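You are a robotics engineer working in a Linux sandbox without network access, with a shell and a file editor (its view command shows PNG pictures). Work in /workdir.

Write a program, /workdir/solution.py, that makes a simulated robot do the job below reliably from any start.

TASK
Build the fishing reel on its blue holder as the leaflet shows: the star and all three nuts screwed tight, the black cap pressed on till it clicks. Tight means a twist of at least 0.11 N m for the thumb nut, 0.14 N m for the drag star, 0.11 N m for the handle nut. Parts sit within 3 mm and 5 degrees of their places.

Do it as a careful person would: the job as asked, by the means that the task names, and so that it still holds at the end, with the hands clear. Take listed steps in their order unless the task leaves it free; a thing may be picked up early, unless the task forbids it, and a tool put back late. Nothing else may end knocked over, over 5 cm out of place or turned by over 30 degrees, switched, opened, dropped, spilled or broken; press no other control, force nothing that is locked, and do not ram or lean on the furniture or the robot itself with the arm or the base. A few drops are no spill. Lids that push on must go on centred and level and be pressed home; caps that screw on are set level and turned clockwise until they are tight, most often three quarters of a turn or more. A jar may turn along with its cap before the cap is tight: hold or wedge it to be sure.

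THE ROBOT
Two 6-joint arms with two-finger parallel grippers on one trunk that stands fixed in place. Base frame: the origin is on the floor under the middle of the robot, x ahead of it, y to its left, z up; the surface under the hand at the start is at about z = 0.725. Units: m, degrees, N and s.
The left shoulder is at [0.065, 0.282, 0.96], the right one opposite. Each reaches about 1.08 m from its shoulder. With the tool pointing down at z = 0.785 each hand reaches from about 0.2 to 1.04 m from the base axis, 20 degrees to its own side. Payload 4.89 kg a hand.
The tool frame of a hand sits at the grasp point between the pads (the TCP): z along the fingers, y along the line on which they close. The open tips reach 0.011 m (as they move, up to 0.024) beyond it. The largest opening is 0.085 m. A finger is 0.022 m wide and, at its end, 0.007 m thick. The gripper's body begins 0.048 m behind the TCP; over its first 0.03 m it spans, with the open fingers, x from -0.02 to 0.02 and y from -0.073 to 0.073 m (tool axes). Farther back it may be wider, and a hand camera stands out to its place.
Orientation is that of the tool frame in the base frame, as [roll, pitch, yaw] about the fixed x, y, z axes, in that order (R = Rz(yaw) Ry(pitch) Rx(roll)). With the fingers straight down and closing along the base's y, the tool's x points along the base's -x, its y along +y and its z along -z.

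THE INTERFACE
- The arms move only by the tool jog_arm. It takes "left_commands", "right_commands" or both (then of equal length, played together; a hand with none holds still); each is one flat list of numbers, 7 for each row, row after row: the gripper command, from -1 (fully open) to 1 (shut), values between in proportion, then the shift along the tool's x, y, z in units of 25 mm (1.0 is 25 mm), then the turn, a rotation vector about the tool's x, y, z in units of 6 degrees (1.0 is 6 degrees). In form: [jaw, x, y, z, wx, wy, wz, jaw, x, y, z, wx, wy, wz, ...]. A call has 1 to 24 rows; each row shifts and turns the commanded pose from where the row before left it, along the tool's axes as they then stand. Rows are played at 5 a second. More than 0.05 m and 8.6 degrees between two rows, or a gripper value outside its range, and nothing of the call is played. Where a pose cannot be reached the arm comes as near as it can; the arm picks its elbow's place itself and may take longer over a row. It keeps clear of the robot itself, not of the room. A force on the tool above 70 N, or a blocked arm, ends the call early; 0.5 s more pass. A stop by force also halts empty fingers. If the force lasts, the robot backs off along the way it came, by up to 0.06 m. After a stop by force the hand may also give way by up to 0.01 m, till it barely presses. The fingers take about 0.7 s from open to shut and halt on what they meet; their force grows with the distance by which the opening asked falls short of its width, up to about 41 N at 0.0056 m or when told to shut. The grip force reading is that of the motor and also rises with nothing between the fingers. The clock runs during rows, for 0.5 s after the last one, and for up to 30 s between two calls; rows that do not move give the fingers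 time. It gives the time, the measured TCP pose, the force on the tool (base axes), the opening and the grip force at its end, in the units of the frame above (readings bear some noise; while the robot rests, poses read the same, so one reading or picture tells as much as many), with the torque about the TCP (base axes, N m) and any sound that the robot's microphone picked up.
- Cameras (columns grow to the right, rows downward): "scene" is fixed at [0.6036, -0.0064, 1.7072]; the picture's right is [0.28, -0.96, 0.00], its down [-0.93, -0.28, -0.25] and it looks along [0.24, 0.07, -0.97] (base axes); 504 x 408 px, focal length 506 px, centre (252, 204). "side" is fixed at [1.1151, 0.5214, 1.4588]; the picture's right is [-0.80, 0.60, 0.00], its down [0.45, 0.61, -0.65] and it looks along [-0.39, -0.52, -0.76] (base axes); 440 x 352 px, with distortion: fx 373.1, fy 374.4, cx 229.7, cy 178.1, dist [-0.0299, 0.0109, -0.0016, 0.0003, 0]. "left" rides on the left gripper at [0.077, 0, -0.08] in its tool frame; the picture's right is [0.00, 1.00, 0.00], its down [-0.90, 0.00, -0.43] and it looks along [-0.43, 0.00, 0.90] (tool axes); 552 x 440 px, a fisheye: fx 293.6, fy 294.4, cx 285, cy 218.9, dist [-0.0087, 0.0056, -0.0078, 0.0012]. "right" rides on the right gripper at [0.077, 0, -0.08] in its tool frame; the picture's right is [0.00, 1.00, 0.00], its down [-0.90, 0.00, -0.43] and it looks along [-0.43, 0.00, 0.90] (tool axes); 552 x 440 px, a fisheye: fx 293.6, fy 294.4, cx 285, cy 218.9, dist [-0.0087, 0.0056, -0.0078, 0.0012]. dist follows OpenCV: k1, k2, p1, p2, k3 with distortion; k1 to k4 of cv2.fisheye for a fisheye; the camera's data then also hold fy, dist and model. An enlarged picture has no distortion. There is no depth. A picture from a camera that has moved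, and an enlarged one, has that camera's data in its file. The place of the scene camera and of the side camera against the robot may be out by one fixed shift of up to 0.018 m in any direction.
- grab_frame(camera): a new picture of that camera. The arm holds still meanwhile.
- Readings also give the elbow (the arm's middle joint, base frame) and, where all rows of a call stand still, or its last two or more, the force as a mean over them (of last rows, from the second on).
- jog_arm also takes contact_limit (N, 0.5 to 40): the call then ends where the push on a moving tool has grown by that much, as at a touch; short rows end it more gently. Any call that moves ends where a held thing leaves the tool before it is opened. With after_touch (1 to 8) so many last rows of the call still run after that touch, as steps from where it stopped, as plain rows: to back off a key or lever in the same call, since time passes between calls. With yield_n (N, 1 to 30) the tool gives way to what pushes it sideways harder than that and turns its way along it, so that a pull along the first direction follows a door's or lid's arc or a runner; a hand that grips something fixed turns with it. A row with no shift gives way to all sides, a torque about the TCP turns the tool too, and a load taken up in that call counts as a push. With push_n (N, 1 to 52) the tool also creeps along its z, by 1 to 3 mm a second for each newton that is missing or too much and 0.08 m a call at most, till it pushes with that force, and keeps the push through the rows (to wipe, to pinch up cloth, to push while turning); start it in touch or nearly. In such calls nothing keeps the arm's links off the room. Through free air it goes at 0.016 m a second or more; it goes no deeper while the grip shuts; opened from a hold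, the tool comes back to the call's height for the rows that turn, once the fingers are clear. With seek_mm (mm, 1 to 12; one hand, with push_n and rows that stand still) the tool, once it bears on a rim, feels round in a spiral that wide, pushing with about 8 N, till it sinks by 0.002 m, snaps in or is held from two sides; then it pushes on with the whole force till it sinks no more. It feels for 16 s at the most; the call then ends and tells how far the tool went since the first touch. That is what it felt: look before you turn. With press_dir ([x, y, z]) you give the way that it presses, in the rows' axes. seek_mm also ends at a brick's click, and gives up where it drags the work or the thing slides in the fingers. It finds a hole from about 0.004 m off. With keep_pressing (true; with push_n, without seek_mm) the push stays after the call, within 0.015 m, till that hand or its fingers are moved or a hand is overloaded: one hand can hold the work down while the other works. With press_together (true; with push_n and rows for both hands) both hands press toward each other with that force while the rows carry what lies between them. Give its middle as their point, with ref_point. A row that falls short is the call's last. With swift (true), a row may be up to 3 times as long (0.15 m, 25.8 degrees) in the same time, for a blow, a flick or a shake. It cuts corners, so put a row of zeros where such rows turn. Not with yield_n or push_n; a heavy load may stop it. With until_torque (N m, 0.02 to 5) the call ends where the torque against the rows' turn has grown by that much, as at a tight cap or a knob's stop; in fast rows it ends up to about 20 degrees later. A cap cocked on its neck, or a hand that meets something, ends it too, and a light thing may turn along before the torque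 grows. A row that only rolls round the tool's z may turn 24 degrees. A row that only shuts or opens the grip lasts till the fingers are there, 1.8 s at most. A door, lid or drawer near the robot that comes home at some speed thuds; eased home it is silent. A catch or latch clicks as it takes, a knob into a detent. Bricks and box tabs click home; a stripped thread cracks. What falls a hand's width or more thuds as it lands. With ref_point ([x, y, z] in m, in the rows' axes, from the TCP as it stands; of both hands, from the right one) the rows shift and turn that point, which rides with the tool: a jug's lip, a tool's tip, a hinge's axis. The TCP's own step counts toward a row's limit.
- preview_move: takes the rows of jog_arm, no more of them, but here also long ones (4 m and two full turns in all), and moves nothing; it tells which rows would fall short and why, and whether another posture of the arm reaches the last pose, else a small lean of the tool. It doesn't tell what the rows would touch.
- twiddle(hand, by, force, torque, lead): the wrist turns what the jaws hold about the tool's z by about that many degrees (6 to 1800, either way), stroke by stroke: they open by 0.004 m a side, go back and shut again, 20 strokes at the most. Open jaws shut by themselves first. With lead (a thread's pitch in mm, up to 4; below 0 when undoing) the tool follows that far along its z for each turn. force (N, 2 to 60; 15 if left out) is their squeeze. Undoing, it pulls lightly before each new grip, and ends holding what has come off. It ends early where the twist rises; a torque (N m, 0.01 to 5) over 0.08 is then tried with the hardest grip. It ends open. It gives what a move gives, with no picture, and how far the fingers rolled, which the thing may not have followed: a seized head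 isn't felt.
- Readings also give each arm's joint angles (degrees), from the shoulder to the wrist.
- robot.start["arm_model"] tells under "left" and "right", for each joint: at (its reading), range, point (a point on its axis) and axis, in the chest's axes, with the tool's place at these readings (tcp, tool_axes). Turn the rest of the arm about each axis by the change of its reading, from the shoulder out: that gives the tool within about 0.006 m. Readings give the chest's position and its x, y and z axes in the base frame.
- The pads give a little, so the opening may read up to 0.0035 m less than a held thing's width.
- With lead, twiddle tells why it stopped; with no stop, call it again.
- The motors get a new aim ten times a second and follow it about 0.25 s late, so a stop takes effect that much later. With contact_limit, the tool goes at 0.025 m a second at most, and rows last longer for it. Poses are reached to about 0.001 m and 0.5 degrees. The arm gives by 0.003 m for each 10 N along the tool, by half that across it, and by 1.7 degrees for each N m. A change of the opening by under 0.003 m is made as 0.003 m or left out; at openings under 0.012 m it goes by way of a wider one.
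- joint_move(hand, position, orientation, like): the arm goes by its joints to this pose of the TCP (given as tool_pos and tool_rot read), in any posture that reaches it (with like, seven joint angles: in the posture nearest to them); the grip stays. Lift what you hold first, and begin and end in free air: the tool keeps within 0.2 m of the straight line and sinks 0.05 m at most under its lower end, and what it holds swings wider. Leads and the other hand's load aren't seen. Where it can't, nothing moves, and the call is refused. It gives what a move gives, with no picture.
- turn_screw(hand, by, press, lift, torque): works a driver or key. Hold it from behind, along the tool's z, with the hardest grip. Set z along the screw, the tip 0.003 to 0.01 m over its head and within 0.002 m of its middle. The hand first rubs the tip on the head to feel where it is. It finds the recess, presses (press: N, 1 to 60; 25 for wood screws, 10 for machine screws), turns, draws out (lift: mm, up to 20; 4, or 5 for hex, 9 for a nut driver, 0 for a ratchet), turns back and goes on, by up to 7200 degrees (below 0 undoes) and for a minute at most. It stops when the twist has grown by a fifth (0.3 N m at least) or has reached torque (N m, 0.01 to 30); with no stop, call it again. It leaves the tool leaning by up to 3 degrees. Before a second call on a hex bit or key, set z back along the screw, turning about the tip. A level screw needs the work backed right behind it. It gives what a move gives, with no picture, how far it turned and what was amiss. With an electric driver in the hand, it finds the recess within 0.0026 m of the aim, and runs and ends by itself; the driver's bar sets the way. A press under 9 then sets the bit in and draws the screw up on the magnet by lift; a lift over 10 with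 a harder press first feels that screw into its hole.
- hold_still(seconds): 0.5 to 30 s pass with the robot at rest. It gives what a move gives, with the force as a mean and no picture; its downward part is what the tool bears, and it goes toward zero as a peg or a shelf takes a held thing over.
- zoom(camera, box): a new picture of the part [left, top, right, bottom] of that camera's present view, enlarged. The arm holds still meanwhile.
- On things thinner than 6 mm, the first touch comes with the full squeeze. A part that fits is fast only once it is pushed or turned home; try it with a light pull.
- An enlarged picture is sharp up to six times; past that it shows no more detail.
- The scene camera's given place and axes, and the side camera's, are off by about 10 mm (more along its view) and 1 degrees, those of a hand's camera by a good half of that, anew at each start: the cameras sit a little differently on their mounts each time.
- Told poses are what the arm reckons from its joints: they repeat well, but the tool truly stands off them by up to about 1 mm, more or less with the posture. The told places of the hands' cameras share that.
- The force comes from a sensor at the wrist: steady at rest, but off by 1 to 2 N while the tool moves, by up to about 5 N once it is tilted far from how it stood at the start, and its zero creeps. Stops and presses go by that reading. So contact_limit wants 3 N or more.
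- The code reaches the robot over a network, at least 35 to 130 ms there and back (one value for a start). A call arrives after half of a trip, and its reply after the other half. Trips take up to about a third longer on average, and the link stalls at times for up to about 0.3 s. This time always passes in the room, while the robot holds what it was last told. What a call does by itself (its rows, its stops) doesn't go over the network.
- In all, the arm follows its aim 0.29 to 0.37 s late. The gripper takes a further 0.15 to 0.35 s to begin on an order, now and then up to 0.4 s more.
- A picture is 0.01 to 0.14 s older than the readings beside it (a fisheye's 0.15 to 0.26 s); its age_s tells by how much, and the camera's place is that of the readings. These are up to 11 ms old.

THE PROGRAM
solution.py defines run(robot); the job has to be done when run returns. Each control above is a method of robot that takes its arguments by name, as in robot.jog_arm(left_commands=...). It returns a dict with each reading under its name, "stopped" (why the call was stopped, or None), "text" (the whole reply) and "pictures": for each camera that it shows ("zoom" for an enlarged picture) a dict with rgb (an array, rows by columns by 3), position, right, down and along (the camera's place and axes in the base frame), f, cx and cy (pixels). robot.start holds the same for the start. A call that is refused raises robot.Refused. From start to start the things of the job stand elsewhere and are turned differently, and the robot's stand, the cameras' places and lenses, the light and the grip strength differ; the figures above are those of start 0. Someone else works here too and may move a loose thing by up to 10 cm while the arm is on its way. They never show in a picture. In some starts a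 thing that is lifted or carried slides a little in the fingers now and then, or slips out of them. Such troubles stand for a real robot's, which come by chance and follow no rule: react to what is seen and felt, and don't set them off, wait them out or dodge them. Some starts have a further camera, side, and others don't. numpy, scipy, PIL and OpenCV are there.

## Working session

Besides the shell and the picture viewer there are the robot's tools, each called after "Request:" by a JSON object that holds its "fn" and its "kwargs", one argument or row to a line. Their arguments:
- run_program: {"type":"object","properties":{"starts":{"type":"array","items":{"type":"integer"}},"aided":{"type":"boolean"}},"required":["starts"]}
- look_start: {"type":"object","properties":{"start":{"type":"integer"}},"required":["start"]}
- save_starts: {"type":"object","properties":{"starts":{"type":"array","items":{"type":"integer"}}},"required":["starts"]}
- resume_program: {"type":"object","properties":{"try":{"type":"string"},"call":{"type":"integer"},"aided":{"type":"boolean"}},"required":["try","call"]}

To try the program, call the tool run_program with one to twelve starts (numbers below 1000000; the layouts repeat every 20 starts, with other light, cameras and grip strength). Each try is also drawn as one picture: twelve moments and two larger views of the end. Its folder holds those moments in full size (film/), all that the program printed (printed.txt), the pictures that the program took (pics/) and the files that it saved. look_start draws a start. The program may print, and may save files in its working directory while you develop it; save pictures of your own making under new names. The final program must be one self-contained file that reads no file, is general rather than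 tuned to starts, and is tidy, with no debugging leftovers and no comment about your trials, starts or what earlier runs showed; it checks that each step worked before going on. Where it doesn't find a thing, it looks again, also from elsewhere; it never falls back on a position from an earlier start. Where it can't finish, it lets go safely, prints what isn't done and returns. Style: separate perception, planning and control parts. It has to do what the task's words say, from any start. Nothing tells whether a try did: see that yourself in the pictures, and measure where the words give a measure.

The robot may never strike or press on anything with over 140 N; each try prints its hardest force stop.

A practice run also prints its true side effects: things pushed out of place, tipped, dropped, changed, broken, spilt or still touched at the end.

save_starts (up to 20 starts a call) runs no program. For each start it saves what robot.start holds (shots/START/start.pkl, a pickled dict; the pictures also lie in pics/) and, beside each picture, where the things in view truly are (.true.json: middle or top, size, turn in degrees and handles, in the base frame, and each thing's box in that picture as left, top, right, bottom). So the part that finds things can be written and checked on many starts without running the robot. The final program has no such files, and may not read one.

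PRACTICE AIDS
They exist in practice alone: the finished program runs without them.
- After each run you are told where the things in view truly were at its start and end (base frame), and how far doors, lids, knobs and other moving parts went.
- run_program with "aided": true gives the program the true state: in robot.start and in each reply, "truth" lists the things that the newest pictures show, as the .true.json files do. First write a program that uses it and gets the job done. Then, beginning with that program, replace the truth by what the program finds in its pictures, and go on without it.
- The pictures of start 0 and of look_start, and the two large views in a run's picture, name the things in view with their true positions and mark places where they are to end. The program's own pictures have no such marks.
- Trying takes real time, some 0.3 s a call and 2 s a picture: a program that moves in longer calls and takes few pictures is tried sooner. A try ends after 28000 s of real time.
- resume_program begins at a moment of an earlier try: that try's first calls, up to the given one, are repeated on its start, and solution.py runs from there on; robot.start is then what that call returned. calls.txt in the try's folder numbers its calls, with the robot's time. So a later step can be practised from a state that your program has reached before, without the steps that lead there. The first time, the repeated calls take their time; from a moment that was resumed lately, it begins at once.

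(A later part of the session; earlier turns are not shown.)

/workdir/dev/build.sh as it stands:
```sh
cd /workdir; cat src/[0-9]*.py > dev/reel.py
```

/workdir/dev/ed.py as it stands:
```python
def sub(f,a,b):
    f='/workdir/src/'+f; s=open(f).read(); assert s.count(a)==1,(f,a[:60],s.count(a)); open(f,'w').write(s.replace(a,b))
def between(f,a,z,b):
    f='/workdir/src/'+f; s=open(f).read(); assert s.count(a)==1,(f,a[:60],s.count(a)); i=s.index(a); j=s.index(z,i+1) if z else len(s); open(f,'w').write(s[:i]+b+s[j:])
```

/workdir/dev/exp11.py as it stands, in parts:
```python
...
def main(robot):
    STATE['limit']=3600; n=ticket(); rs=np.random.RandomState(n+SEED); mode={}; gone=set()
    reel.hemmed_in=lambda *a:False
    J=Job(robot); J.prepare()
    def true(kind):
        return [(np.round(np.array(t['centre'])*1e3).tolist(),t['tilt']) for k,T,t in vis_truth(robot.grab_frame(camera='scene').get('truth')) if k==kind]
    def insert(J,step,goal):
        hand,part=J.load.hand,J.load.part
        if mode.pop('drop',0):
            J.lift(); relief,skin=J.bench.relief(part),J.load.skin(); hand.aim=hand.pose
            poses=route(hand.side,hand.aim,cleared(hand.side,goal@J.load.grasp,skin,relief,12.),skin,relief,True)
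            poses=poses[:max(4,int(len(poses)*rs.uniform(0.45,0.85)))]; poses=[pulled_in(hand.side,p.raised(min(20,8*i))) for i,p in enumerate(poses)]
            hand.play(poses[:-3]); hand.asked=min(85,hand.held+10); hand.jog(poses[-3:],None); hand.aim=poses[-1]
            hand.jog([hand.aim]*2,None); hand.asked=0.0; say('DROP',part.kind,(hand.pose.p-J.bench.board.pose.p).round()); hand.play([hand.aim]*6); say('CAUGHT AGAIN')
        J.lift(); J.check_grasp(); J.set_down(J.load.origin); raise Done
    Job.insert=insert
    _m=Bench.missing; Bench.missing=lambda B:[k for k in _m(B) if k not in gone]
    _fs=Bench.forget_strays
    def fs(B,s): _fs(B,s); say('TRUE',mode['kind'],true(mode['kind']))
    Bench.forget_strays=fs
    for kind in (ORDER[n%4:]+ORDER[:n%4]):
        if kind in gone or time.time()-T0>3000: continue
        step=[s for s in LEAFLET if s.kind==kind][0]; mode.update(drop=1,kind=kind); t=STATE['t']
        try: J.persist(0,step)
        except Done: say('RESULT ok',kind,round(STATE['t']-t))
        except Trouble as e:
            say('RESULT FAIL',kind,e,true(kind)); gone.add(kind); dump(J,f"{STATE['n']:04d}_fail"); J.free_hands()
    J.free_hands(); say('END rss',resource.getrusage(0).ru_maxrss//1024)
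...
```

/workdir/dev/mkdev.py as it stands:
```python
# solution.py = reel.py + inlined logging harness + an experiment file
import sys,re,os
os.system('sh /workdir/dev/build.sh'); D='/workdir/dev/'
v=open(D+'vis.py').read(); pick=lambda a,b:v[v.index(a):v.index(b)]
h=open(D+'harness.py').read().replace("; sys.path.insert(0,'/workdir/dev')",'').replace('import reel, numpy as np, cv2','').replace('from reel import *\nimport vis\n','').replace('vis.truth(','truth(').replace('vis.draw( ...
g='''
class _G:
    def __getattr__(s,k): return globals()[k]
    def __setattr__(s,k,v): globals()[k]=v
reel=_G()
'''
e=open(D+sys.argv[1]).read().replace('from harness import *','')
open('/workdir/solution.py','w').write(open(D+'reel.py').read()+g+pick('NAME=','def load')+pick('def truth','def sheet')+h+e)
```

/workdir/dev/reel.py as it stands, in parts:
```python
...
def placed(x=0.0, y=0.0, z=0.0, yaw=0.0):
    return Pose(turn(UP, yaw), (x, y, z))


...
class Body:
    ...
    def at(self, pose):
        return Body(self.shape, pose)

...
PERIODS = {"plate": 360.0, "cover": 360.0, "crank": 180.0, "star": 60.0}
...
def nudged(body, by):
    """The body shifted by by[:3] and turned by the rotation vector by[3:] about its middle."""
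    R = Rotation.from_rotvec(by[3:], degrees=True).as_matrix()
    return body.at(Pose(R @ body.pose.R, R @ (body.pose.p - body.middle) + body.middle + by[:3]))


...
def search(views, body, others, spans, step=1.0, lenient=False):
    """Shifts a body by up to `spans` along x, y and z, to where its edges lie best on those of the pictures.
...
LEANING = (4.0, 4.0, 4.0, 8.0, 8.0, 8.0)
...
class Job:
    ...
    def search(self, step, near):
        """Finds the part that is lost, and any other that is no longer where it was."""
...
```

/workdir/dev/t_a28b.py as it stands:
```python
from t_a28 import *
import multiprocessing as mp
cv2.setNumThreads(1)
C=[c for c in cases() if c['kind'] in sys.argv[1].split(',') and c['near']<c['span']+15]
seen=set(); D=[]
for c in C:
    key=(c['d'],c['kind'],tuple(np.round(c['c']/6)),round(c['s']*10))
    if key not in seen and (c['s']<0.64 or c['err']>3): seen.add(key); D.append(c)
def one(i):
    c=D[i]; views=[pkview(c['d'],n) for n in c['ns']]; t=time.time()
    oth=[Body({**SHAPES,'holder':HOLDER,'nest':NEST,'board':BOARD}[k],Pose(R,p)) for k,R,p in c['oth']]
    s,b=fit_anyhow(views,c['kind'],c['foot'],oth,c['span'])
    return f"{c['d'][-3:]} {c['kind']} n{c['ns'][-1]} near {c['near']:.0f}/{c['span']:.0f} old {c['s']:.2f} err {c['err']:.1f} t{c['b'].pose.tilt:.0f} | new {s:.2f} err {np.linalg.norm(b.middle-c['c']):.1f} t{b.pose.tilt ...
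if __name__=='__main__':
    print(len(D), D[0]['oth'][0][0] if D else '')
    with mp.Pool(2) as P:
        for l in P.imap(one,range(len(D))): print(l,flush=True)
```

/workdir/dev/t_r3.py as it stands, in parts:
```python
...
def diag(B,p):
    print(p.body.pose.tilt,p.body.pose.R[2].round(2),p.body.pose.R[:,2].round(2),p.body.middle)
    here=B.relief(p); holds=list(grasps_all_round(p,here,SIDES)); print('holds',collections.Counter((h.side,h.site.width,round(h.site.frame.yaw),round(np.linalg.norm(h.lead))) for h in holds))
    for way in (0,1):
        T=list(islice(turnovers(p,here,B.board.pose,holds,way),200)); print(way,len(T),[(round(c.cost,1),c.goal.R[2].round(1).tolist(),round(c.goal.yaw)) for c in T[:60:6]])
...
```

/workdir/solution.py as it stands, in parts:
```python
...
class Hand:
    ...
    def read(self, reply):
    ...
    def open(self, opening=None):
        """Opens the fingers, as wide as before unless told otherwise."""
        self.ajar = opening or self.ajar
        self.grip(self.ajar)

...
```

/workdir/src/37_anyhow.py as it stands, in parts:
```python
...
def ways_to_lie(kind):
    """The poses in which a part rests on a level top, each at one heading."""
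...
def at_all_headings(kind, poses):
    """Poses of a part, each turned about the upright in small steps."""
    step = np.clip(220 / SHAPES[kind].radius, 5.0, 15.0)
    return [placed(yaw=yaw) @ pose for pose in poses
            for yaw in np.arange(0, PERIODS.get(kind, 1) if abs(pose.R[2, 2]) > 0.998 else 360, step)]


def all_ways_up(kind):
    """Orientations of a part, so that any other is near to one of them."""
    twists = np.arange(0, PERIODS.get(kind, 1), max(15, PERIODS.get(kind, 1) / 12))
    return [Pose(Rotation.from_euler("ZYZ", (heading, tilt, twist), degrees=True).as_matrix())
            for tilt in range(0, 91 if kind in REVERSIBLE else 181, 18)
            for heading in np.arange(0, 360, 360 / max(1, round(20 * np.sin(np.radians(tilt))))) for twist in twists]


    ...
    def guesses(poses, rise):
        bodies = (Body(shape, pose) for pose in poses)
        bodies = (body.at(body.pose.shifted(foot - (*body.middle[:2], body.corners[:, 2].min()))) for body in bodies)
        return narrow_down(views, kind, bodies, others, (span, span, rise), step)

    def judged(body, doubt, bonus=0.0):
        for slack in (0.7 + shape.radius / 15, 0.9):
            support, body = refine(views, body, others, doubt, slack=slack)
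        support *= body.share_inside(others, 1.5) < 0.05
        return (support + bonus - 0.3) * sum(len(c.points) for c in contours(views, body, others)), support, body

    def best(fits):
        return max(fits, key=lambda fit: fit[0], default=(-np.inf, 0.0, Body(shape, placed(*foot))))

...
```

View /workdir/tmp/m.png

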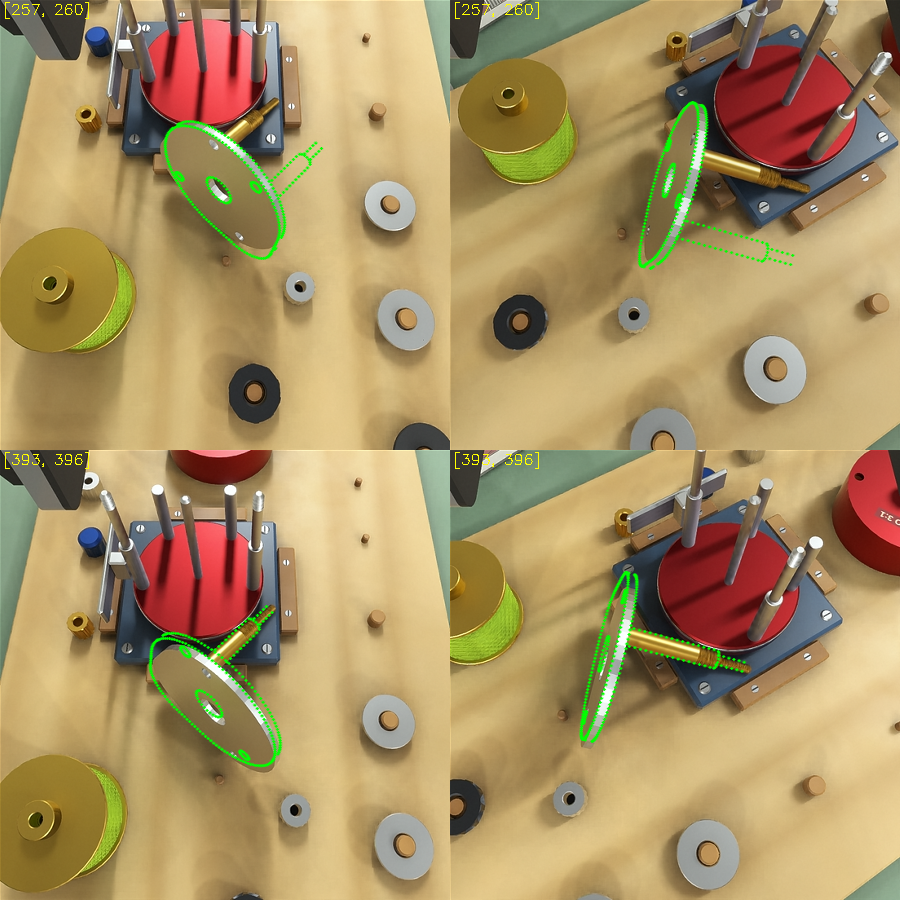

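```bash
cd /workdir/dev; python3 - <<'EOF'
from ed import *
between('37_anyhow.py','    fit = best(judged(body, LEANING) for body in guesses',None,'''    def polished(fit):
        rolls = np.arange(30, PERIODS.get(kind, 0), 30)
        fit = best([fit] + [judged(fit[2].at(fit[2].pose @ placed(yaw=roll)), LEANING) for roll in rolls])
        for size in (1.0, 0.5, 1.0):
            moves = size * np.kron(np.diag([min(step, 4.0), 20.0]), fit[2].pose.R.T)
            fit = best([fit] + [judged(nudged(fit[2], by), LEANING) for by in np.r_[moves, -moves]])
        return fit

    leaning = best(judged(body, LEANING) for body in guesses(all_ways_up(kind), 5.1 * step))
    lying = [search(views, body, others, (1.0, 1.0, 1.5), 0.5, lenient=True)[1]
             for body in guesses(at_all_headings(kind, ways_to_lie(kind)), 0.0)]
    resting = best(judged(body, (3, 3, 0.8, 0.4, 0.4, 8), 0.05) for body in lying)
    return best([polished(leaning), polished(resting)])[1:]
''')
EOF
sh build.sh; sed -i "s/(c\['s'\]<0.64 or c\['err'\]>3)/(len(sys.argv)>2 or c['s']<0.64 or c['err']>3)/" t_a28b.py; time timeout 570 python3 t_a28b.py plate,cover,star,crank
```

```text
14 cap
200 crank n98 near 22/30 old 0.48 err 1.8 t90 | new 0.48 err 1.8 t90 true t90 35s
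201 crank n232 near 32/30 old 0.46 err 0.2 t90 | new 0.46 err 0.2 t90 true t90 36s
201 crank n255 near 32/30 old 0.44 err 0.4 t90 | new 0.44 err 0.4 t90 true t90 35s
205 plate n260 near 40/33 old 0.45 err 5.6 t104 | new 0.79 err 1.7 t103 true t103 31s
205 plate n292 near 40/33 old 0.44 err 5.7 t104 | new 0.79 err 1.3 t103 true t103 30s
205 plate n396 near 18/33 old 0.35 err 8.6 t104 | new 0.78 err 1.8 t103 true t103 31s
211 plate n204 near 20/33 old 0.63 err 0.8 t97 | new 0.63 err 0.8 t97 true t97 29s
211 crank n325 near 24/30 old 0.55 err 1.8 t90 | new 0.55 err 1.8 t90 true t90 35s
211 crank n928 near 15/30 old 0.54 err 1.2 t94 | new 0.54 err 1.2 t94 true t90 34s
216 crank n550 near 12/30 old 0.64 err 1.2 t0 | new 0.64 err 1.2 t0 true t0 35s
218 plate n161 near 48/33 old 0.40 err 8.3 t101 | new 0.38 err 15.1 t103 true t92 32s
218 plate n211 near 24/33 old 0.46 err 5.2 t92 | new 0.77 err 2.3 t92 true t92 31s
219 crank n476 near 26/30 old 0.54 err 1.1 t90 | new 0.54 err 1.1 t90 true t90 35s
219 crank n508 near 0/32 old 0.46 err 0.8 t90 | new 0.46 err 0.8 t90 true t90 35s
real	3m57.754s
user	7m40.986s
sys	0m0.504s
```

```bash
cd /workdir/dev; (time timeout 500 python3 t_fake.py 6 > /tmp/tf6.txt 2>&1; tail -5 /tmp/tf6.txt) & (time timeout 500 python3 t_plan.py 0 16 1 5 11 18 > /tmp/tp.txt 2>&1; cut -c1-220 /tmp/tp.txt | tail -30); wait
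```

```text
6 calls 832 sim 1186 contact 111 cpu 84 fitted 17 {}
0 36s pin l12 c1.6|cov RELAY r12 [-70. 155.] t0 l0|thu r3 |thu l3 |cap r9 c1.7 [l0]|sta r6 |han l0 [l0 315]
16 38s spo l18 c2.0|pla l24|rat r18 c1.5|pin r12 c1.7|gea l24 c1.6|car r18 c1.6|cov RELAY r12 [-70. 195.] t0 l30 c2.2|thu r3 |thu r12 [r12 85]|cap r9 c1.7 [r9]|sta r6 |han r6 [r9 155]
1 38s EARLY sleeve r0|thu r0 |thu l0 |cap r0 [r0]|sta r0 |han r0 
5 29s pin l3 c1.6|thu l0 |thu r0 |cap r0 [r0]|sta r0 |han r0 
11 32s thu l0 |thu r0 [l0 315]|cap r0 [r0]|sta r0 |han r0 
18 37s thu l0 |thu r0 |cap r0 [r0]|sta r0 |han r0 
real	2m13.581s
user	1m24.034s
sys	0m0.143s

real	2m34.387s
user	3m31.415s
sys	0m0.264s
```

```bash
cd /workdir; cat src/50_plan.py
```

```text
# ----------------------------------------------------------------------------
# Planning
# ----------------------------------------------------------------------------

SIDES = {"left": 1, "right": -1}
ROLL_LIMIT = 162.0
LEANS = (0, 3, -3, 6, 9, 12, 18, 24, 30, 36)
STEEP_LEANS = (*LEANS, 42, 48, 54, 60)
PLAY = 9.0           # how much wider than a part the fingers open
FALLEN = 32.0        # the tilt beyond which a part has to be set upright first


def arm_base(side):
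    return np.array([60.0, 420.0 * SIDES[side], 960.0])


def wrist_of(side, tool):
    """The wrist's middle joint as seen from the shoulder, the direction of the link to it, and that of the arm."""
    z = tool.R[:, 2]
    wrist = tool.p - 242 * z - arm_base(side)
    bearing = np.arctan2(wrist[1], wrist[0]) + np.arcsin(SIDES[side] * 134 / max(np.hypot(*wrist[:2]), 134))
    ahead = np.array([np.cos(bearing), np.sin(bearing), 0.0])
    return wrist, unit(np.array([-z[2] * ahead[0], -z[2] * ahead[1], z @ ahead])), ahead


def stretch(side, tool):
    """How much further the arm could stretch at a tool pose, and the angle of its last joint there."""
    wrist, link, ahead = wrist_of(side, tool)
    end = wrist - 100 * link
    return 817 - np.hypot(end @ ahead, end[2]), np.degrees(np.arctan2(link @ tool.R[:, 1], -link @ tool.R[:, 0]))


def arm_points(side, tool, skin):
    """A skin at a tool pose, and the underside of the wrist, which gets low when the tool leans."""
    wrist, link, ahead = wrist_of(side, tool)
    joints = arm_base(side) + wrist - 100 * link + np.outer((0, 65, 130), SIDES[side] * np.cross(UP, ahead))
    return np.r_[tool(skin), (joints[:, None] + 40 * FACES[:36:4] - 46 * UP).reshape(-1, 3)]


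def strain(side, *tools):
    """A cost for postures near the arm's limits; infinite beyond them."""
    reserves, rolls = np.array([stretch(side, tool) for tool in tools]).T
    reserve, roll = reserves.min(), np.abs(rolls).max()
    return np.inf if reserve < 4 or roll > ROLL_LIMIT else max(0.0, 1 - reserve / 25) + 3 / (reserve + 15) + roll / 400


def pulled_in(side, tool):
    """The nearest pose at the same height that the arm reaches."""
    while stretch(side, tool)[0] < 4:
        tool = tool.shifted(2 * unit((arm_base(side) - tool.p) * (1, 1, 0)))
    return tool


def swing_between(side, start, goal):
    """The turn about the upright from one pose to another, the way round that keeps the last joint in its range."""
    q = Rotation.from_matrix(goal.R @ start.R.T).as_quat()
    rolled = stretch(side, start)[1] - stretch(side, goal)[1]
    return rolled + wrap(np.degrees(2 * np.arctan2(q[2], q[3])) - rolled)


def line(side, start, goal, step, finer=1):
    """Evenly spaced poses from after start up to goal."""
    yaw = swing_between(side, start, goal)
    rest = Rotation.from_matrix(start.R.T @ turn(UP, -yaw) @ goal.R).as_rotvec(degrees=True)
    count = finer * int(1 + max(np.linalg.norm(goal.p - start.p) / step, np.hypot(yaw, np.linalg.norm(rest)) / 8.0))
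    return [Pose(turn(UP, yaw * t) @ start.R @ Rotation.from_rotvec(rest * t, degrees=True).as_matrix(),
                 start.p + t * (goal.p - start.p)) for t in np.arange(1, count + 1) / count]


@lru_cache(maxsize=None)
def hand_skin(opening, shutting_to):
    """The gripper's surface in the tool frame, as deep as its fingers get while they shut."""
    points = SIDEWAYS(hand_shape(opening).skin)
    points = points[(points[:, 2] > -130) | (np.arange(len(points)) % 5 == 0)]
    return points + UP * (tip_depth(shutting_to) - tip_depth(opening))


@lru_cache(maxsize=None)
def skin_at(width, holding):
    """The gripper's surface around a part of some width, and also that of the shut fingers where it is holding it."""
    ajar, shut = hand_skin(round(width + PLAY), round(width)), hand_skin(round(width), round(width))
    return np.r_[ajar, shut[shut[:, 2] > -30]] if holding else ajar


def route(side, start, goal, skin, relief, loaded, clearance=10.0):
    """Poses from start to goal, over whatever is in the way; a load is carried low and slowly."""
    wide, finer = relief.widened(7), 4
    level = goal.raised(min(0.0, start.p[2] - goal.p[2])) if loaded else goal
    poses = [start] + line(side, start, level, 22.0 if loaded else 40.0, finer)
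    for _ in range(2):
        needs = np.array([pose.p[2] + max(0.0, clearance - wide.gap(arm_points(side, pose, skin))) for pose in poses])
        needs = np.array([needs[max(0, i - finer):i + finer + 1].max() for i in range(len(poses))])
        needs = np.minimum(np.maximum.accumulate(needs), np.maximum.accumulate(needs[::-1])[::-1])
        poses = [pulled_in(side, pose.raised(z - pose.p[2])) for pose, z in zip(poses, needs)]
    corners = [start] + poses[::finer] + [goal]
    return [pose for a, b in zip(corners, corners[1:]) for pose in line(side, a, b, 45.0)]


def cleared(side, tool, skin, relief, clearance=10.0):
    """A pose raised until it is clear of everything."""
    return pulled_in(side, tool.raised(max(0.0, clearance - relief.widened(7).gap(arm_points(side, tool, skin)))))


def viewpoints(side, tool, mount, skin, body, others, relief):
    """Two poses, rolled from the given one, from which the hand's camera sees most of a body."""
    found = []
    for roll in (0, 60, -60, 120, -120):
        pose = cleared(side, tool @ placed(yaw=roll), skin, relief)
        if abs(stretch(side, tool)[1] + roll) < ROLL_LIMIT:
            eye, marks = (pose @ mount).p, body.pose(body.shape.skin[::1 + len(body.shape.skin) // 60])
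            hidden = np.any([other.hides(marks, eye, 0.0) for other in others], axis=0).mean()
            found.append((hidden + abs(roll) / 300 + (pose.p[2] - tool.p[2]) / 300, pose))
    return [pose for _, pose in sorted(found, key=lambda pair: pair[0])[1::-1]]


def calibration_poses(side, target):
    """Tool poses from which the hand's camera sees the holder from several sides and distances."""
    bearing = np.degrees(np.arctan2(*(target - arm_base(side))[1::-1]))
    poses = []
    for swing, extra, roll, distance in ((0, 0, 0, 200), (0, 0, -90, 140), (0, 0, 0, 140), (0, 0, 90, 140),
                                         (0, 25, 0, 140), (35, 12, 0, 160), (-35, 12, 0, 160)):
        for lean in range(0, 40, 3):
            R = tool_axes(bearing + swing, lean + extra) @ turn(UP, roll)
            if stretch(side, Pose(R, target - distance * R[:, 2]))[0] > 20:
                poses.append(Pose(R, target - distance * R[:, 2]))
                break
    return poses


def grasp_at(site, heading, lean, shift=0.0):
    """The tool's pose in a part's frame, with the lowest corner of the pads at the site's `tips`."""
    side = 1 if lean >= 0 else -1
    corner = turn(UP, heading) @ (shift - side * 11 * (1 - abs(lean) / 50), 0, 0) + (*site.at, site.tips)
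    R = tool_axes(heading, lean)
    return Pose(R, corner - R @ (11 * side, 0, tip_depth(site.width)))


def least_hold(site):
    """How far below the top of a wall the finger tips must reach."""
    return min(4.5, site.top - site.low + 2.2)


def spare_height(site, lean, shift):
    """How much higher than usual the pads may sit and still hold."""
    behind, slope = 11 * (1 - abs(lean) / 50) - np.sign(lean) * shift, np.tan(np.radians(abs(lean)))
    lost = behind * slope if behind >= 0 else -behind / slope
    return site.top - site.tips - lost - least_hold(site)


@dataclass
class Carry:
    """How a part is to be taken from where it lies to `goal`.

    `grasp` is the tool's pose in the part's frame.  The hand comes from, and leaves toward, its own point `lead`.
    """
    cost: float
    side: str
    site: Site
    grasp: Pose
    lead: np.ndarray
    goal: Pose = None


def fit_in(points, relief, least, most):
    """The cost of a lack of room for the hand, and by how much it has to stay higher."""
    options = []
    for room, cost in ((0, 1.2), (2, 0.4), (5, 0.0)):
        rise = max(least, 0.4 - relief.widened(room).gap(points))
        options.append((cost + 0.12 * rise if rise <= most else np.inf, rise))
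        if rise > most:
            break
    return min(options)


def grasps(part, here, sides, leans):
    """For each way of holding the hand, the plainest first: its cost and the free grasps with theirs."""
    pose, there = part.body.pose, here.with_bodies([part.body])
    ways = [(site.cost + abs(lean) / 20 + abs(shift) / 15, side, site, lean, shift)
            for side, site, lean, shift in product(sides, SITES[part.kind], leans, (0, 6, -6))
            if shift == 0 or abs(lean) < 10 and part.kind not in PERIODS]
    for base, side, site, lean, shift in sorted(ways, key=lambda way: way[0]):
        found = []
        for heading in site.headings:
            grasp = grasp_at(site, heading, lean, shift)
            tool = pose @ grasp
            cost = base + strain(side, tool, tool.raised(60))
            cost += sum(np.linalg.norm(tool.p - bad.p) < 15 and angle_between(tool, bad) < 18 for bad in part.shunned)
            if cost < np.inf:
                least = max(0.0, 0.4 - there.gap(tool(skin_at(site.width, False))))
                points = arm_points(side, tool, skin_at(site.width, True))
                cramped, rise = fit_in(points, here, least, spare_height(site, lean, shift))
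                if cramped < np.inf:
                    found.append((cost + cramped, grasp.raised(rise)))
        yield base, side, site, sorted(found, key=lambda pair: pair[0])


def cost_of_taking(part, here):
    """The cost of the best grasp on a part."""
    least = np.inf
    for base, _, _, options in grasps(part, here, SIDES, STEEP_LEANS):
        if base > least:
            break
        least = min([least] + [cost for cost, _ in options])
    return least


def carries(part, goal, period, max_drop, here, sides, leans):
    """The better ways to take a part to `goal`, or to that turned by a multiple of `period`; best first.

    `here` is the relief without the part.
    """
    headroom = here.under(goal(part.body.shape.skin)).max() + 14 - goal.p[2]
    found, least = [], np.inf
    for base, side, site, options in grasps(part, here, sides, leans):
        if base > least or part.body.pose.tilt > FALLEN:
            break
        for (cost, grasp), yaw in product(options if period > 10 else options[:1], np.arange(0, 360, period)):
            place = goal @ placed(yaw=yaw)
            cost += strain(side, place @ grasp, (place @ grasp).raised(headroom))
            if cost < np.inf:
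                cramped, _ = fit_in(arm_points(side, place @ grasp, skin_at(site.width, True)), here, 0.0, max_drop)
                rolled = abs(stretch(side, place @ grasp)[1] - stretch(side, part.body.pose @ grasp)[1])
                if cramped < np.inf:
                    cost += 0.5 * cramped + rolled / 900
                    found.append(Carry(cost, side, site, grasp, (site.top - site.tips + 4) * grasp.R[2], place))
                    least = min(least, cost)
    return sorted(found, key=lambda carry: carry.cost)


def plan_fitting(bench, part, step, sides=SIDES):
    """The best way to take a part straight to its seat, if there is one."""
    period = 10.0 if step.twist else PERIODS.get(part.kind, 10.0)
    return next(iter(carries(part, bench.seat(step), period, step.drop, bench.relief(part), sides, LEANS)), None)


def free_spots(part, board, here):
    """Places on the board that may have room for a part; the roomiest and nearest first."""
    room = cv2.distanceTransform(np.uint8(here.heights == BOARD_Z), cv2.DIST_L2, 3)[::5, ::5]
    places = np.moveaxis(np.indices(room.shape), 0, -1) * 5 + Relief.ORIGIN
    radius = part.body.shape.radius
    worth = (np.minimum(room, radius + 35) - 0.2 * np.maximum(places[..., 0] - board.p[0] + 60, 0)
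             - 0.05 * np.linalg.norm(places - part.body.pose.p[:2], axis=-1) - np.maximum(radius + 4 - room, 0))
    free = room > radius / 2 + 4
    while free.any():
        place = places[free][np.argmax(worth[free])]
        free &= np.linalg.norm(places - place, axis=-1) > 50
        yield placed(*place, BOARD_Z)


def has_room(part, goal, here):
    """Whether nothing stands where a part is to be put."""
    return here.widened(3).under(goal(part.body.shape.skin)).max() <= BOARD_Z


def spare_shift(site, grasp, along):
    """How far a grasp may be shifted along a direction of the part's frame and still hold."""
    shifts, length = np.arange(0.0, 30.0, 0.25), site.top - site.low
    wall = site.frame(np.linspace((*site.at, site.low), (*site.at, site.top), 40))
    x, _, z = np.moveaxis(grasp.inverse()(wall - shifts[:, None, None] * along), -1, 0)
    held = length * np.mean((np.abs(x) < 11) & (np.abs(z - tip_depth(site.width) + 18) < 18), 1)
    return shifts[held > np.clip(least_hold(site), 0.3 * length, 0.9 * length)].max(initial=-1.0)


def free_hold(part, side, site, tool, here, there):
    """The cost, grasp and lead with which the hand gets round a part, from above or else along its fingers.

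    `here` is the relief without the part, and `there` that with it.
    """
    skin, inverse = skin_at(site.width, False), part.body.pose.inverse()
    most, points = spare_shift(site, inverse @ tool, inverse.R @ UP), arm_points(side, tool, skin_at(site.width, True))
    for length in (0.0, 30.0):
        lead = -length * UP
        cramped, rise = fit_in(points, here, max(0.0, 0.4 - there.gap(tool(skin + lead))), most)
        hold = tool.raised(rise)
        if cramped < np.inf and not (length and part.body.hides(hold(skin), hold(skin + lead), 1.5).any()):
            return 0.5 * cramped + length / 100, inverse @ hold, lead
    return np.inf, None, None


def grasps_all_round(part, here, sides):
    """The free grasps on a part that lies any way up, as carries without a goal."""
    pose, there = part.body.pose, here.with_bodies([part.body])
    if part.kind not in PERIODS:
        pose = pose @ placed(yaw=np.degrees(np.arctan2(pose.R[2, 1], pose.R[2, 0])))
    for site in SITES[part.kind] + SPARE_SITES.get(part.kind, []):
        for heading, lean in product((heading for heading in site.headings if heading % 15 == 0), range(-180, 180, 6)):
            R, middle = tool_axes(heading, lean), (*site.at, (site.low + site.top) / 2)
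            tool = pose @ site.frame @ Pose(R, middle - (tip_depth(site.width) - 9) * R[:, 2])
            if tool.tilt < 112 or abs(tool.R[2, 1]) > (0.7 if part.kind in PERIODS else 0.3):
                continue
            for side in sides:
                cost = site.cost + strain(side, tool, tool.raised(60)) + (180 - tool.tilt) / 90 + 2 * abs(tool.R[2, 1])
                if cost < np.inf:
                    cramped, grasp, lead = free_hold(part, side, site, tool, here, there)
                    if grasp:
                        yield Carry(cost + cramped, side, site, grasp, lead)


def way_up(kind, R):
    """0 for a part that stands, 1 for one on its side and 2 for one upside down."""
    return int(round(Pose(R).tilt / 90)) % (2 if kind in REVERSIBLE else 3)


def ways_to_set_down(kind, grasp):
    """Orientations in which a held part can be let go, each after its cost; it may be left to tip on its foot."""
    shape, across = SHAPES[kind], grasp.R[:, 1]
    tipping = np.degrees(np.arctan2(np.linalg.norm(shape.blocks[0].outline, axis=1).min(), shape.centre[2]))
    ways = [(8 * share ** 2, turn(across, end + share * tipping))
            for share in (0, 0.2, -0.2, 0.4, -0.4) for end in (0, 180)[:1 + (kind in REVERSIBLE)]]
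    if kind in PERIODS:
        others = [pose.R @ turn(UP, yaw) for pose in ways_to_lie(kind) for yaw in np.arange(0, 360, PERIODS[kind])]
    elif abs(across[2]) > 0.9:
        others = [turn((1, 0, 0), 90.0) @ turn(UP, roll) for roll in range(0, 360, 15)]
    else:
        others = [turn(across, angle) for angle in (90, -90, 180)]
    return ways + [(0.0, R) for R in others if way_up(kind, R)]


def turnovers(part, here, board, holds, way):
    """Carries, the best first, that leave a part on the board in a given way up."""
    shape, ends, found = part.body.shape, [], []
    for hold in holds:
        for extra, R in ways_to_set_down(part.kind, hold.grasp):
            lean = 180 - Pose(R @ hold.grasp.R).tilt
            if way_up(part.kind, R) == way and lean < 72:
                skin, floor = skin_at(hold.site.width, True), np.min(shape.corners @ R[2])
                rise = max(0.0, 0.6 + floor - np.min(hold.grasp(skin) @ R[2]))
                grasp, rest = hold.grasp.shifted(rise * R[2]), Pose(R, (*-(R @ shape.middle)[:2], -floor))
                if rise <= spare_shift(hold.site, hold.grasp, R[2]) and here.gap((part.body.pose @ grasp)(skin)) > 0.2:
                    cost = hold.cost + extra + (lean / 55) ** 2 + 0.06 * rise
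                    ends.append(replace(hold, cost=cost, grasp=grasp, goal=rest))
    spots = list(islice(free_spots(part, board, here), 6))
    for end in sorted(ends, key=lambda carry: carry.cost)[:50]:
        for (rank, spot), yaw in product(enumerate(spots), range(0, 360, 20)):
            goal = spot @ placed(yaw=yaw) @ end.goal
            swung = abs(swing_between(end.side, part.body.pose @ end.grasp, goal @ end.grasp))
            effort = strain(end.side, goal @ end.grasp) + 0.05 * rank + swung / 600
            found.append(replace(end, cost=end.cost + effort, goal=goal))
    things = Relief(np.where(here.heights > BOARD_Z, here.heights, TABLE_Z)).widened(5)
    for carry in takewhile(lambda carry: carry.cost < np.inf, sorted(found, key=lambda carry: carry.cost)):
        side, first, last = carry.side, part.body.pose @ carry.grasp, carry.goal @ carry.grasp
        points = arm_points(side, last, skin_at(carry.site.width, True))
        points = np.r_[points, points + last.R @ carry.lead]
        if (min(here.gap(points), things.gap(points) - 3) > 0.2 and has_room(part, carry.goal, here)
                and strain(side, *line(side, first.raised(50), last.raised(50), 45.0)) < np.inf):
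            yield carry


def plan_righting(bench, part, sides=SIDES, ways=3):
    """A carry that stands a fallen part up, or else one after which it is nearer to that."""
    here = bench.relief(part)
    holds = list(grasps_all_round(part, here, sides))
    for way in range(ways):
        tried, plans = [], []
        for carry in turnovers(part, here, bench.board.pose, holds, way):
            if way == 0:
                return carry
            if all(turned_by(part.kind, carry.goal, goal) > 40 for goal in tried):
                tried.append(carry.goal)
                body, part.body = part.body, part.body.at(carry.goal)
                sequel, part.body = plan_righting(bench, part, SIDES, way), body
                plans += [replace(carry, cost=carry.cost + sequel.cost)] if sequel else []
                if len(plans) == 3 or len(tried) == 8:
                    break
        if plans:
            return min(plans, key=lambda carry: carry.cost)
    return None


def plan_relay(bench, part, step, sides=SIDES):
    """A way to a place on the board from which a part can be taken to its seat, or at least a step toward that."""
    here, period = bench.relief(part), 10.0 if step.twist else PERIODS.get(part.kind, 10.0)
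    for spot in islice(free_spots(part, bench.board.pose, here), 5):
        tried = []
        for carry in carries(part, spot, 10.0, 3.0, here, sides, STEEP_LEANS):
            if all(abs(wrap(carry.goal.yaw - yaw, period)) > 40 for yaw in tried) and has_room(part, carry.goal, here):
                tried.append(carry.goal.yaw)
                moved = Part(part.kind, part.body.at(carry.goal))
                if carries(moved, bench.seat(step), period, step.drop, here, SIDES, LEANS):
                    return carry
    return plan_righting(bench, part, sides)


def hemmed_in(bench, part):
    """Whether the growing reel would make a part hard to take."""
    if np.linalg.norm(part.body.pose.p - bench.holder.body.pose.p) > 150:
        return False
    later = cost_of_taking(part, bench.relief_before(part))
    return later > 1.5 and later > cost_of_taking(part, bench.relief(part)) + 0.3


@dataclass
class Strokes:
    """How a nut is turned: the hand grips at the heading `first` and turns clockwise by `span`."""
    side: str
    site: Site
    lean: float
    first: float
    span: float

    def next(self, part, seat):
        """The tool's pose for the next grip, across two points of a star, and the turn that is left from there."""
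        late = (self.first - part.body.pose.yaw) % PERIODS.get(part.kind, 1e-3)
        return placed(*seat.p) @ grasp_at(self.site, self.first - late, self.lean), self.span - late


def plan_strokes(site, seat, relief):
    """The longest turn that either hand can give a nut on its way down to `seat`."""
    found = []
    for side, lean in product(SIDES, range(0, 31, 3)):
        free = []
        for heading in range(-180, 180, 5):
            tool = placed(*seat.p) @ grasp_at(site, heading, lean)
            if strain(side, tool, tool.raised(30)) < np.inf and relief.gap(tool(skin_at(site.width, True))) > 0:
                free.append((stretch(side, tool)[1], heading))
        free.sort()
        for i, (_, first) in enumerate(free):
            run = takewhile(lambda pair: wrap(first - 5 * pair[0] - pair[1][1]) == 0, enumerate(free[i:]))
            found.append(Strokes(side, site, lean, first, 5.0 * (len(list(run)) - 1)))
    if not found:
        raise Trouble("there is no room to turn the nut")
    return max(found, key=lambda strokes: strokes.span - 2 * strokes.lean)


def plan_touch(point, relief):
    """The hand and the tool pose with which the shut finger tips best come down on a point."""
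    found = []
    for side, lean, heading in product(SIDES, range(0, 31, 3), range(-90, 91, 10)):
        R = tool_axes(heading, lean)
        tool = Pose(R, point - R @ (11.0 * (lean > 0), 0.0, tip_depth(0)))
        if relief.widened(2).gap(tool(hand_skin(0, 0))) > 2.0:
            found.append((strain(side, tool, tool.raised(40)) + lean / 10, side, tool))
    cost, side, tool = min(found, key=lambda option: option[0], default=(np.inf, None, None))
    if cost == np.inf:
        raise Trouble("there is no room for the fingers")
    return side, tool


def plan_overlook(point, distance, relief):
    """The hand and the tool pose from which a hand's camera sees a point from about a distance."""
    found = []
    for side, lean, heading in product(SIDES, range(0, 41, 10), range(-60, 61, 30)):
        R = tool_axes(heading, lean)
        wanted = Pose(R, point - (Pose(R) @ CAMERA_MOUNT)((0.0, -20.0, distance)))
        tool = cleared(side, wanted, hand_skin(85, 85), relief)
        found.append((strain(side, tool) + lean / 50 + np.linalg.norm(tool.p - wanted.p) / 50, side, tool))
    return min(found, key=lambda option: option[0])[1:]
```

```bash
cd /workdir; cat src/60_control.py src/35_track.py
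```

```text
# ----------------------------------------------------------------------------
# Control
# ----------------------------------------------------------------------------

GIVE = 0.45          # how far the arm gives for each newton
SNUG = 0.08          # the twist (N m) that tells of a nut meeting its seat


class Lost(Trouble):
    """A part is not where it was thought to be."""


def picture_axes(picture):
    u, _, vt = np.linalg.svd(np.array([picture["right"], picture["down"], picture["along"]]).T)
    return u @ vt


def view_of(picture, camera, hand=()):
    return View(picture["rgb"], picture["f"], (picture["cx"], picture["cy"]), camera, hand)


def enlarge(robot, camera, pixels, size):
    """An enlarged picture of the square around some pixels."""
    middle = (pixels.min(0) + pixels.max(0)) / 2
    half = min(max(np.ptp(pixels, axis=0).max() / 2, size[0] / 12), min(size) / 2)
    middle = np.clip(middle, half, np.subtract(size, half))
    return robot.zoom(camera=camera, box=[int(v) for v in (*(middle - half), *(middle + half))])["pictures"]["zoom"]


class Hand:
    """One arm with its gripper and its camera.

    `aim` is the pose that the arm was last sent to, `asked` the opening that the fingers were, and `held`
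    the width of what they hold.
    """

    def __init__(self, robot, side):
        self.robot, self.side = robot, side
        self.lens = robot.start["pictures"][side]
        self.mount = CAMERA_MOUNT
        self.asked = self.ajar = 85.0
        self.held = None
        self.clicked = False
        self.read(robot.start)
        self.aim, self.still = self.pose, True

    def read(self, reply):
        def value(name):
            return np.array(reply[f"{self.side}_{name}"])
        axes = Rotation.from_euler("xyz", value("tool_rot"), degrees=True).as_matrix()
        self.pose = Pose(axes, 1e3 * value("tool_pos"))
        self.force, self.torque = value("wrist_force"), value("wrist_torque")
        self.opening, self.squeeze = 1e3 * float(value("width")), float(value("finger_force"))
        self.clicked |= bool(re.search(r"heard:.*(click|snap)", reply["text"]))

    def jog(self, poses, about, **options):
        """One call that moves through poses; `about` is the point of the tool that is kept on its way."""
        rows, point = [], np.zeros(3) if about is None else about
        for a, b in zip([self.aim, *poses], poses):
            step = a.inverse() @ b
            rows += [1 - 2 * self.asked / 85, *(step(point) - point) / 25,
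                     *Rotation.from_matrix(step.R).as_rotvec(degrees=True) / 6]
        if about is not None:
            options["ref_point"] = (about / 1e3).tolist()
        try:
            reply = self.robot.jog_arm(**{f"{self.side}_commands": [float(v) for v in rows]}, **options)
        except self.robot.Refused as refusal:
            raise Trouble(f"a move was refused: {refusal}") from refusal
        self.read(reply)
        self.still = np.abs(rows[-6:]).max() < 1e-3 and not reply["stopped"]
        return reply["stopped"]

    def play(self, poses, about=None, **options):
        """Moves through poses, one a row; tells whether a limit among the options ended that early."""
        for first in range(0, len(poses), 24):
            stopped = self.jog(poses[first:first + 24], about, **options)
            self.aim = poses[first:first + 24][-1]
            astray = (np.linalg.norm(self.pose.p - self.aim.p) > 10 + GIVE * np.linalg.norm(self.force)
                      or angle_between(self.pose, self.aim) > 4)
            if stopped or astray:
                self.aim = self.pose
            self.check_hold()
            if stopped and "asked" in stopped:
                return True
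            if stopped or astray:
                raise Trouble(f"the {self.side} arm did not get there: {stopped or 'out of reach'}")
        return False

    def holds(self):
        return self.squeeze > 12 and abs(self.opening - self.held) < min(4.0, 0.6 * self.held)

    def check_hold(self):
        """Raises a trouble if the fingers have lost their hold."""
        if self.held is not None and not self.holds():
            self.jog([self.aim] * 3, None)
            if self.opening < 2.5:
                self.held = None
                raise Lost("nothing is between the fingers")
            if not self.holds():
                self.held = self.opening
                raise Trouble("the part has shifted in the fingers")

    def rest(self):
        """Waits for the arm to stand still."""
        if not self.still:
            self.play([self.aim])

    def move(self, goal, step=45.0, **options):
        return self.play(line(self.side, self.aim, goal, step), **options)

    def travel(self, goal, skin, relief):
        self.aim = self.pose
        self.play(route(self.side, self.aim, goal, skin, relief, self.held is not None))

    def settle(self, goal):
        """Comes down on a pose in free air, and corrects the aim by the mean of the readings on the way."""
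        self.rest()
        for count, above in enumerate((6.0, 3.0, 0.0), 1):
            self.aim = self.aim.toward(self.pose, 1 / count)
            self.play(line(self.side, self.aim, goal.raised(above), 30.0) + [goal.raised(above)])

    def lower(self, z, limit):
        """Goes straight down to a height; tells whether it met something on the way."""
        return self.move(self.aim.raised(z - self.aim.p[2]), 5.0, contact_limit=limit)

    def feel_round(self, centre, force):
        """Bears down lightly and rubs round in a growing spiral; tells whether the tool sank."""
        start, height = self.aim.raised(-GIVE * force), self.pose.p[2]
        radii = 0.7 * np.sqrt(np.arange(1, 17))
        poses = [start.swung(centre, 0.9 * r * np.sin(1.9 * i)).shifted((r * np.cos(4.8 * r), r * np.sin(4.8 * r), 0.0))
                 for i, r in enumerate(radii)]
        for first in range(0, len(poses), 4):
            self.play(poses[first:first + 4])
            sank = self.pose.p[2] < height - 1.5
            if sank:
                break
        self.play([self.aim.raised(self.pose.p[2] - self.aim.p[2])] * 2)
        return sank

    def swing(self, centre, degrees, pace, **options):
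        """Turns anticlockwise about an upright line by `pace` a row at most; tells whether a limit ended that."""
        start, upright = self.aim, self.aim.tilt > 179
        count = int(abs(degrees) / (pace if upright else min(pace, 8.0))) + 1
        angles = degrees * np.arange(1, count + 1) / count
        if upright:
            return self.play([start @ placed(yaw=-angle) for angle in angles], **options)
        return self.play([start.swung(centre, angle) for angle in angles], start.inverse()(centre), **options)

    def twist(self, centre):
        """The anticlockwise torque on the hand about an upright line."""
        return self.torque[2] + np.cross(self.pose.p - centre, self.force)[2] / 1e3

    def spin(self, centre, span, pace, limit):
        """Turns what is held clockwise and lets go; tells whether it has resisted."""
        stopped = self.swing(centre, -span, pace, until_torque=limit)
        if stopped:
            self.jog([self.aim], None)     # the arm has overshot and is still on its way back
            self.aim = self.pose
        loaded = self.twist(centre)
        self.open()
        return stopped or loaded - self.twist(centre) > SNUG

    def tighten(self, centre, pace, zero, enough):
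        """Turns what is held clockwise in small steps and lets go; returns the greatest twist that it has borne.

        `zero` is the twist on the open hand.  The steps end once the twist is enough.
        """
        twists = [zero]
        while len(twists) < 10 and twists[-1] - zero < enough:
            self.swing(centre, -pace, 8.0)
            twists.append(self.twist(centre))
        self.open()
        self.play([self.aim])
        return max(twists - np.linspace(zero, self.twist(centre), len(twists)))

    def press(self, force):
        """Pushes down in steps until something clicks or the force is reached."""
        zero, start = self.force[2], self.aim
        for _ in range(8):
            missing = force - (self.force[2] - zero)
            if self.clicked or missing < 4:
                break
            self.move(self.aim.raised(-GIVE * min(missing, 12.0)), 3.0)
        self.move(start.raised(3.0), 8.0)

    def grip(self, opening):
        self.held, self.asked = None, min(opening, 85.0)
        self.play([self.aim])

    def open(self, opening=None):
        """Opens the fingers, as wide as before unless told otherwise."""
        self.ajar = opening or self.ajar
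        self.grip(self.ajar)

    def shut_on(self, width):
        self.grip(0.0)
        self.held = width
        self.check_hold()

    def skin(self):
        return hand_skin(round(max(self.opening, self.asked)), round(self.opening))

    def look(self, points, margin):
        """An enlarged view of some points."""
        self.rest()
        local = (self.pose @ self.mount).inverse()(points + margin * FACES[:, None][::3])
        angles = np.arccos(unit(local)[..., 2:]) * unit(local[..., :2])
        pixels = (self.lens["cx"], self.lens["cy"]) + self.lens["f"] * angles.reshape(-1, 2)
        picture = enlarge(self.robot, self.side, pixels, self.lens["rgb"].shape[1::-1])
        tool = Pose(picture_axes(picture) @ CAMERA_MOUNT.R.T, self.pose.p)
        return view_of(picture, tool @ self.mount, [fingers_in_view(tool, self.opening)])


class Overhead:
    """The fixed camera above the table."""
    SHARPNESS = 2.1      # pixels to the millimetre in a scan

    def __init__(self, robot):
        self.robot = robot
        picture = robot.start["pictures"]["scene"]
        self.camera = Pose(picture_axes(picture), 1e3 * np.array(picture["position"]))

    def glance(self):
        return view_of(self.robot.grab_frame(camera="scene")["pictures"]["scene"], self.camera)

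    def scan(self, low, high):
        """A sharp view straight down on the table between two corners, put together from enlarged ones."""
        whole, down = self.glance(), Pose([[0, 1, 0], [1, 0, 0], [0, 0, -1]], self.camera.p)
        canvas = np.zeros((*np.int32(self.SHARPNESS * (high - low)), 3), np.uint8)
        scan = View(canvas, self.SHARPNESS * (down.p[2] - BOARD_Z), self.SHARPNESS * (down.p[:2] - low)[::-1], down)
        rough, _ = whole.laid_on(scan)
        size, side = whole.valid.shape[::-1], whole.valid.shape[1] // 4
        wanted, valid = scan.laid_on(whole)[1], np.zeros(canvas.shape[:2], bool)
        while wanted.any():
            top = np.argmax(wanted.any(1))
            left = np.argmax(wanted[top:top + side - 6].any(0))
            wanted[top:top + side - 6, left:left + side - 6] = False
            tile = enlarge(self.robot, "scene", np.array([(left, top), (left + side, top + side)]) - 3, size)
            rgb, inside = view_of(tile, self.camera).laid_on(scan)
            if inside.any():
                canvas[inside] = np.clip(rgb[inside] * (rough[inside].mean(0) / rgb[inside].mean(0)), 0, 255)
                valid |= inside
        return View(canvas, scan.f, scan.centre, down, valid=np.uint8(valid))


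RESTING = (2.0, 2.0, 0.8, 0.25, 0.25, 3.0)     # doubts about a part that stands where it is expected
LEANING = (4.0, 4.0, 4.0, 8.0, 8.0, 8.0)


def track(views, body, others, doubt, spans):
    """Fits a body near where it is expected; farther off or tilted only where that fits clearly better."""
    near = refine(views, body, others, doubt)
    found = search(views, body, others, spans, step=max(0.5, np.prod(np.add(spans, 0.5)) ** (1 / 3) / 9))[1]
    level = refine(views, found, others, doubt)
    askew = refine(views, found, others, (*np.multiply(doubt[:3], 2), 4.0, 4.0, 5.0), slack=1.5)
    return max((near, 0.0), (level, 0.04), (askew, 0.09), key=lambda fit: fit[0][0] - fit[1])[0]


def fit_mount(sightings, holder):
    """The camera's mount and the holder's pose, from pairs of a tool pose and the holder's pose in the camera."""
    marks = np.array([(x, y, 15.0) for x in (-42, 42) for y in (-42, 42)] + [(*at, 100.0) for at in STUDS])

    def unpack(x):
        mount = CAMERA_MOUNT @ Pose(Rotation.from_rotvec(x[3:6], degrees=True).as_matrix(), x[:3])
        return mount, nudged(holder, x[6:]).pose

    def misses(x):
        mount, pose = unpack(x)
        found = [x / (8, 8, 10, 1, 1, 1, 20, 20, 20, 0.15, 0.15, 5), [(pose.p[2] - BOARD_Z) / 0.7]]
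        for tool, seen in sightings:
            rays, miss = unit(seen(marks)), ((tool @ mount).inverse() @ pose)(marks) - seen(marks)
            found.append((miss - 0.8 * rays * np.sum(miss * rays, 1, keepdims=True)).ravel() / 0.3)
        return np.concatenate(found)

    best = least_squares(misses, np.zeros(12), loss="soft_l1")
    return *unpack(best.x), 0.3 * np.sqrt(np.mean(best.fun[13:] ** 2))
```

```bash
cd /workdir/dev; sed -e "s/^ORDER=.*/ORDER=['plate','crank','plate','sleeve','crank','cap','plate','spool','crank','cover','plate']/" -e "s/time.time()-T0>3000/time.time()-T0>2000/" -e "s/STATE\['limit'\]=3600/STATE['limit']=2900/" -e "s/ORDER\[n%4:\]+ORDER\[:n%4\]/ORDER[n%3:]+ORDER[:n%3]/" exp11.py > exp12.py; rm -f /tmp/exp9.ticket; python3 mkdev.py exp12.py; python3 -c "import ast;ast.parse(open('/workdir/solution.py').read())"; df -h /workdir | tail -1
```

```text
/dev/vda        252G   16G   66G  20% /
```

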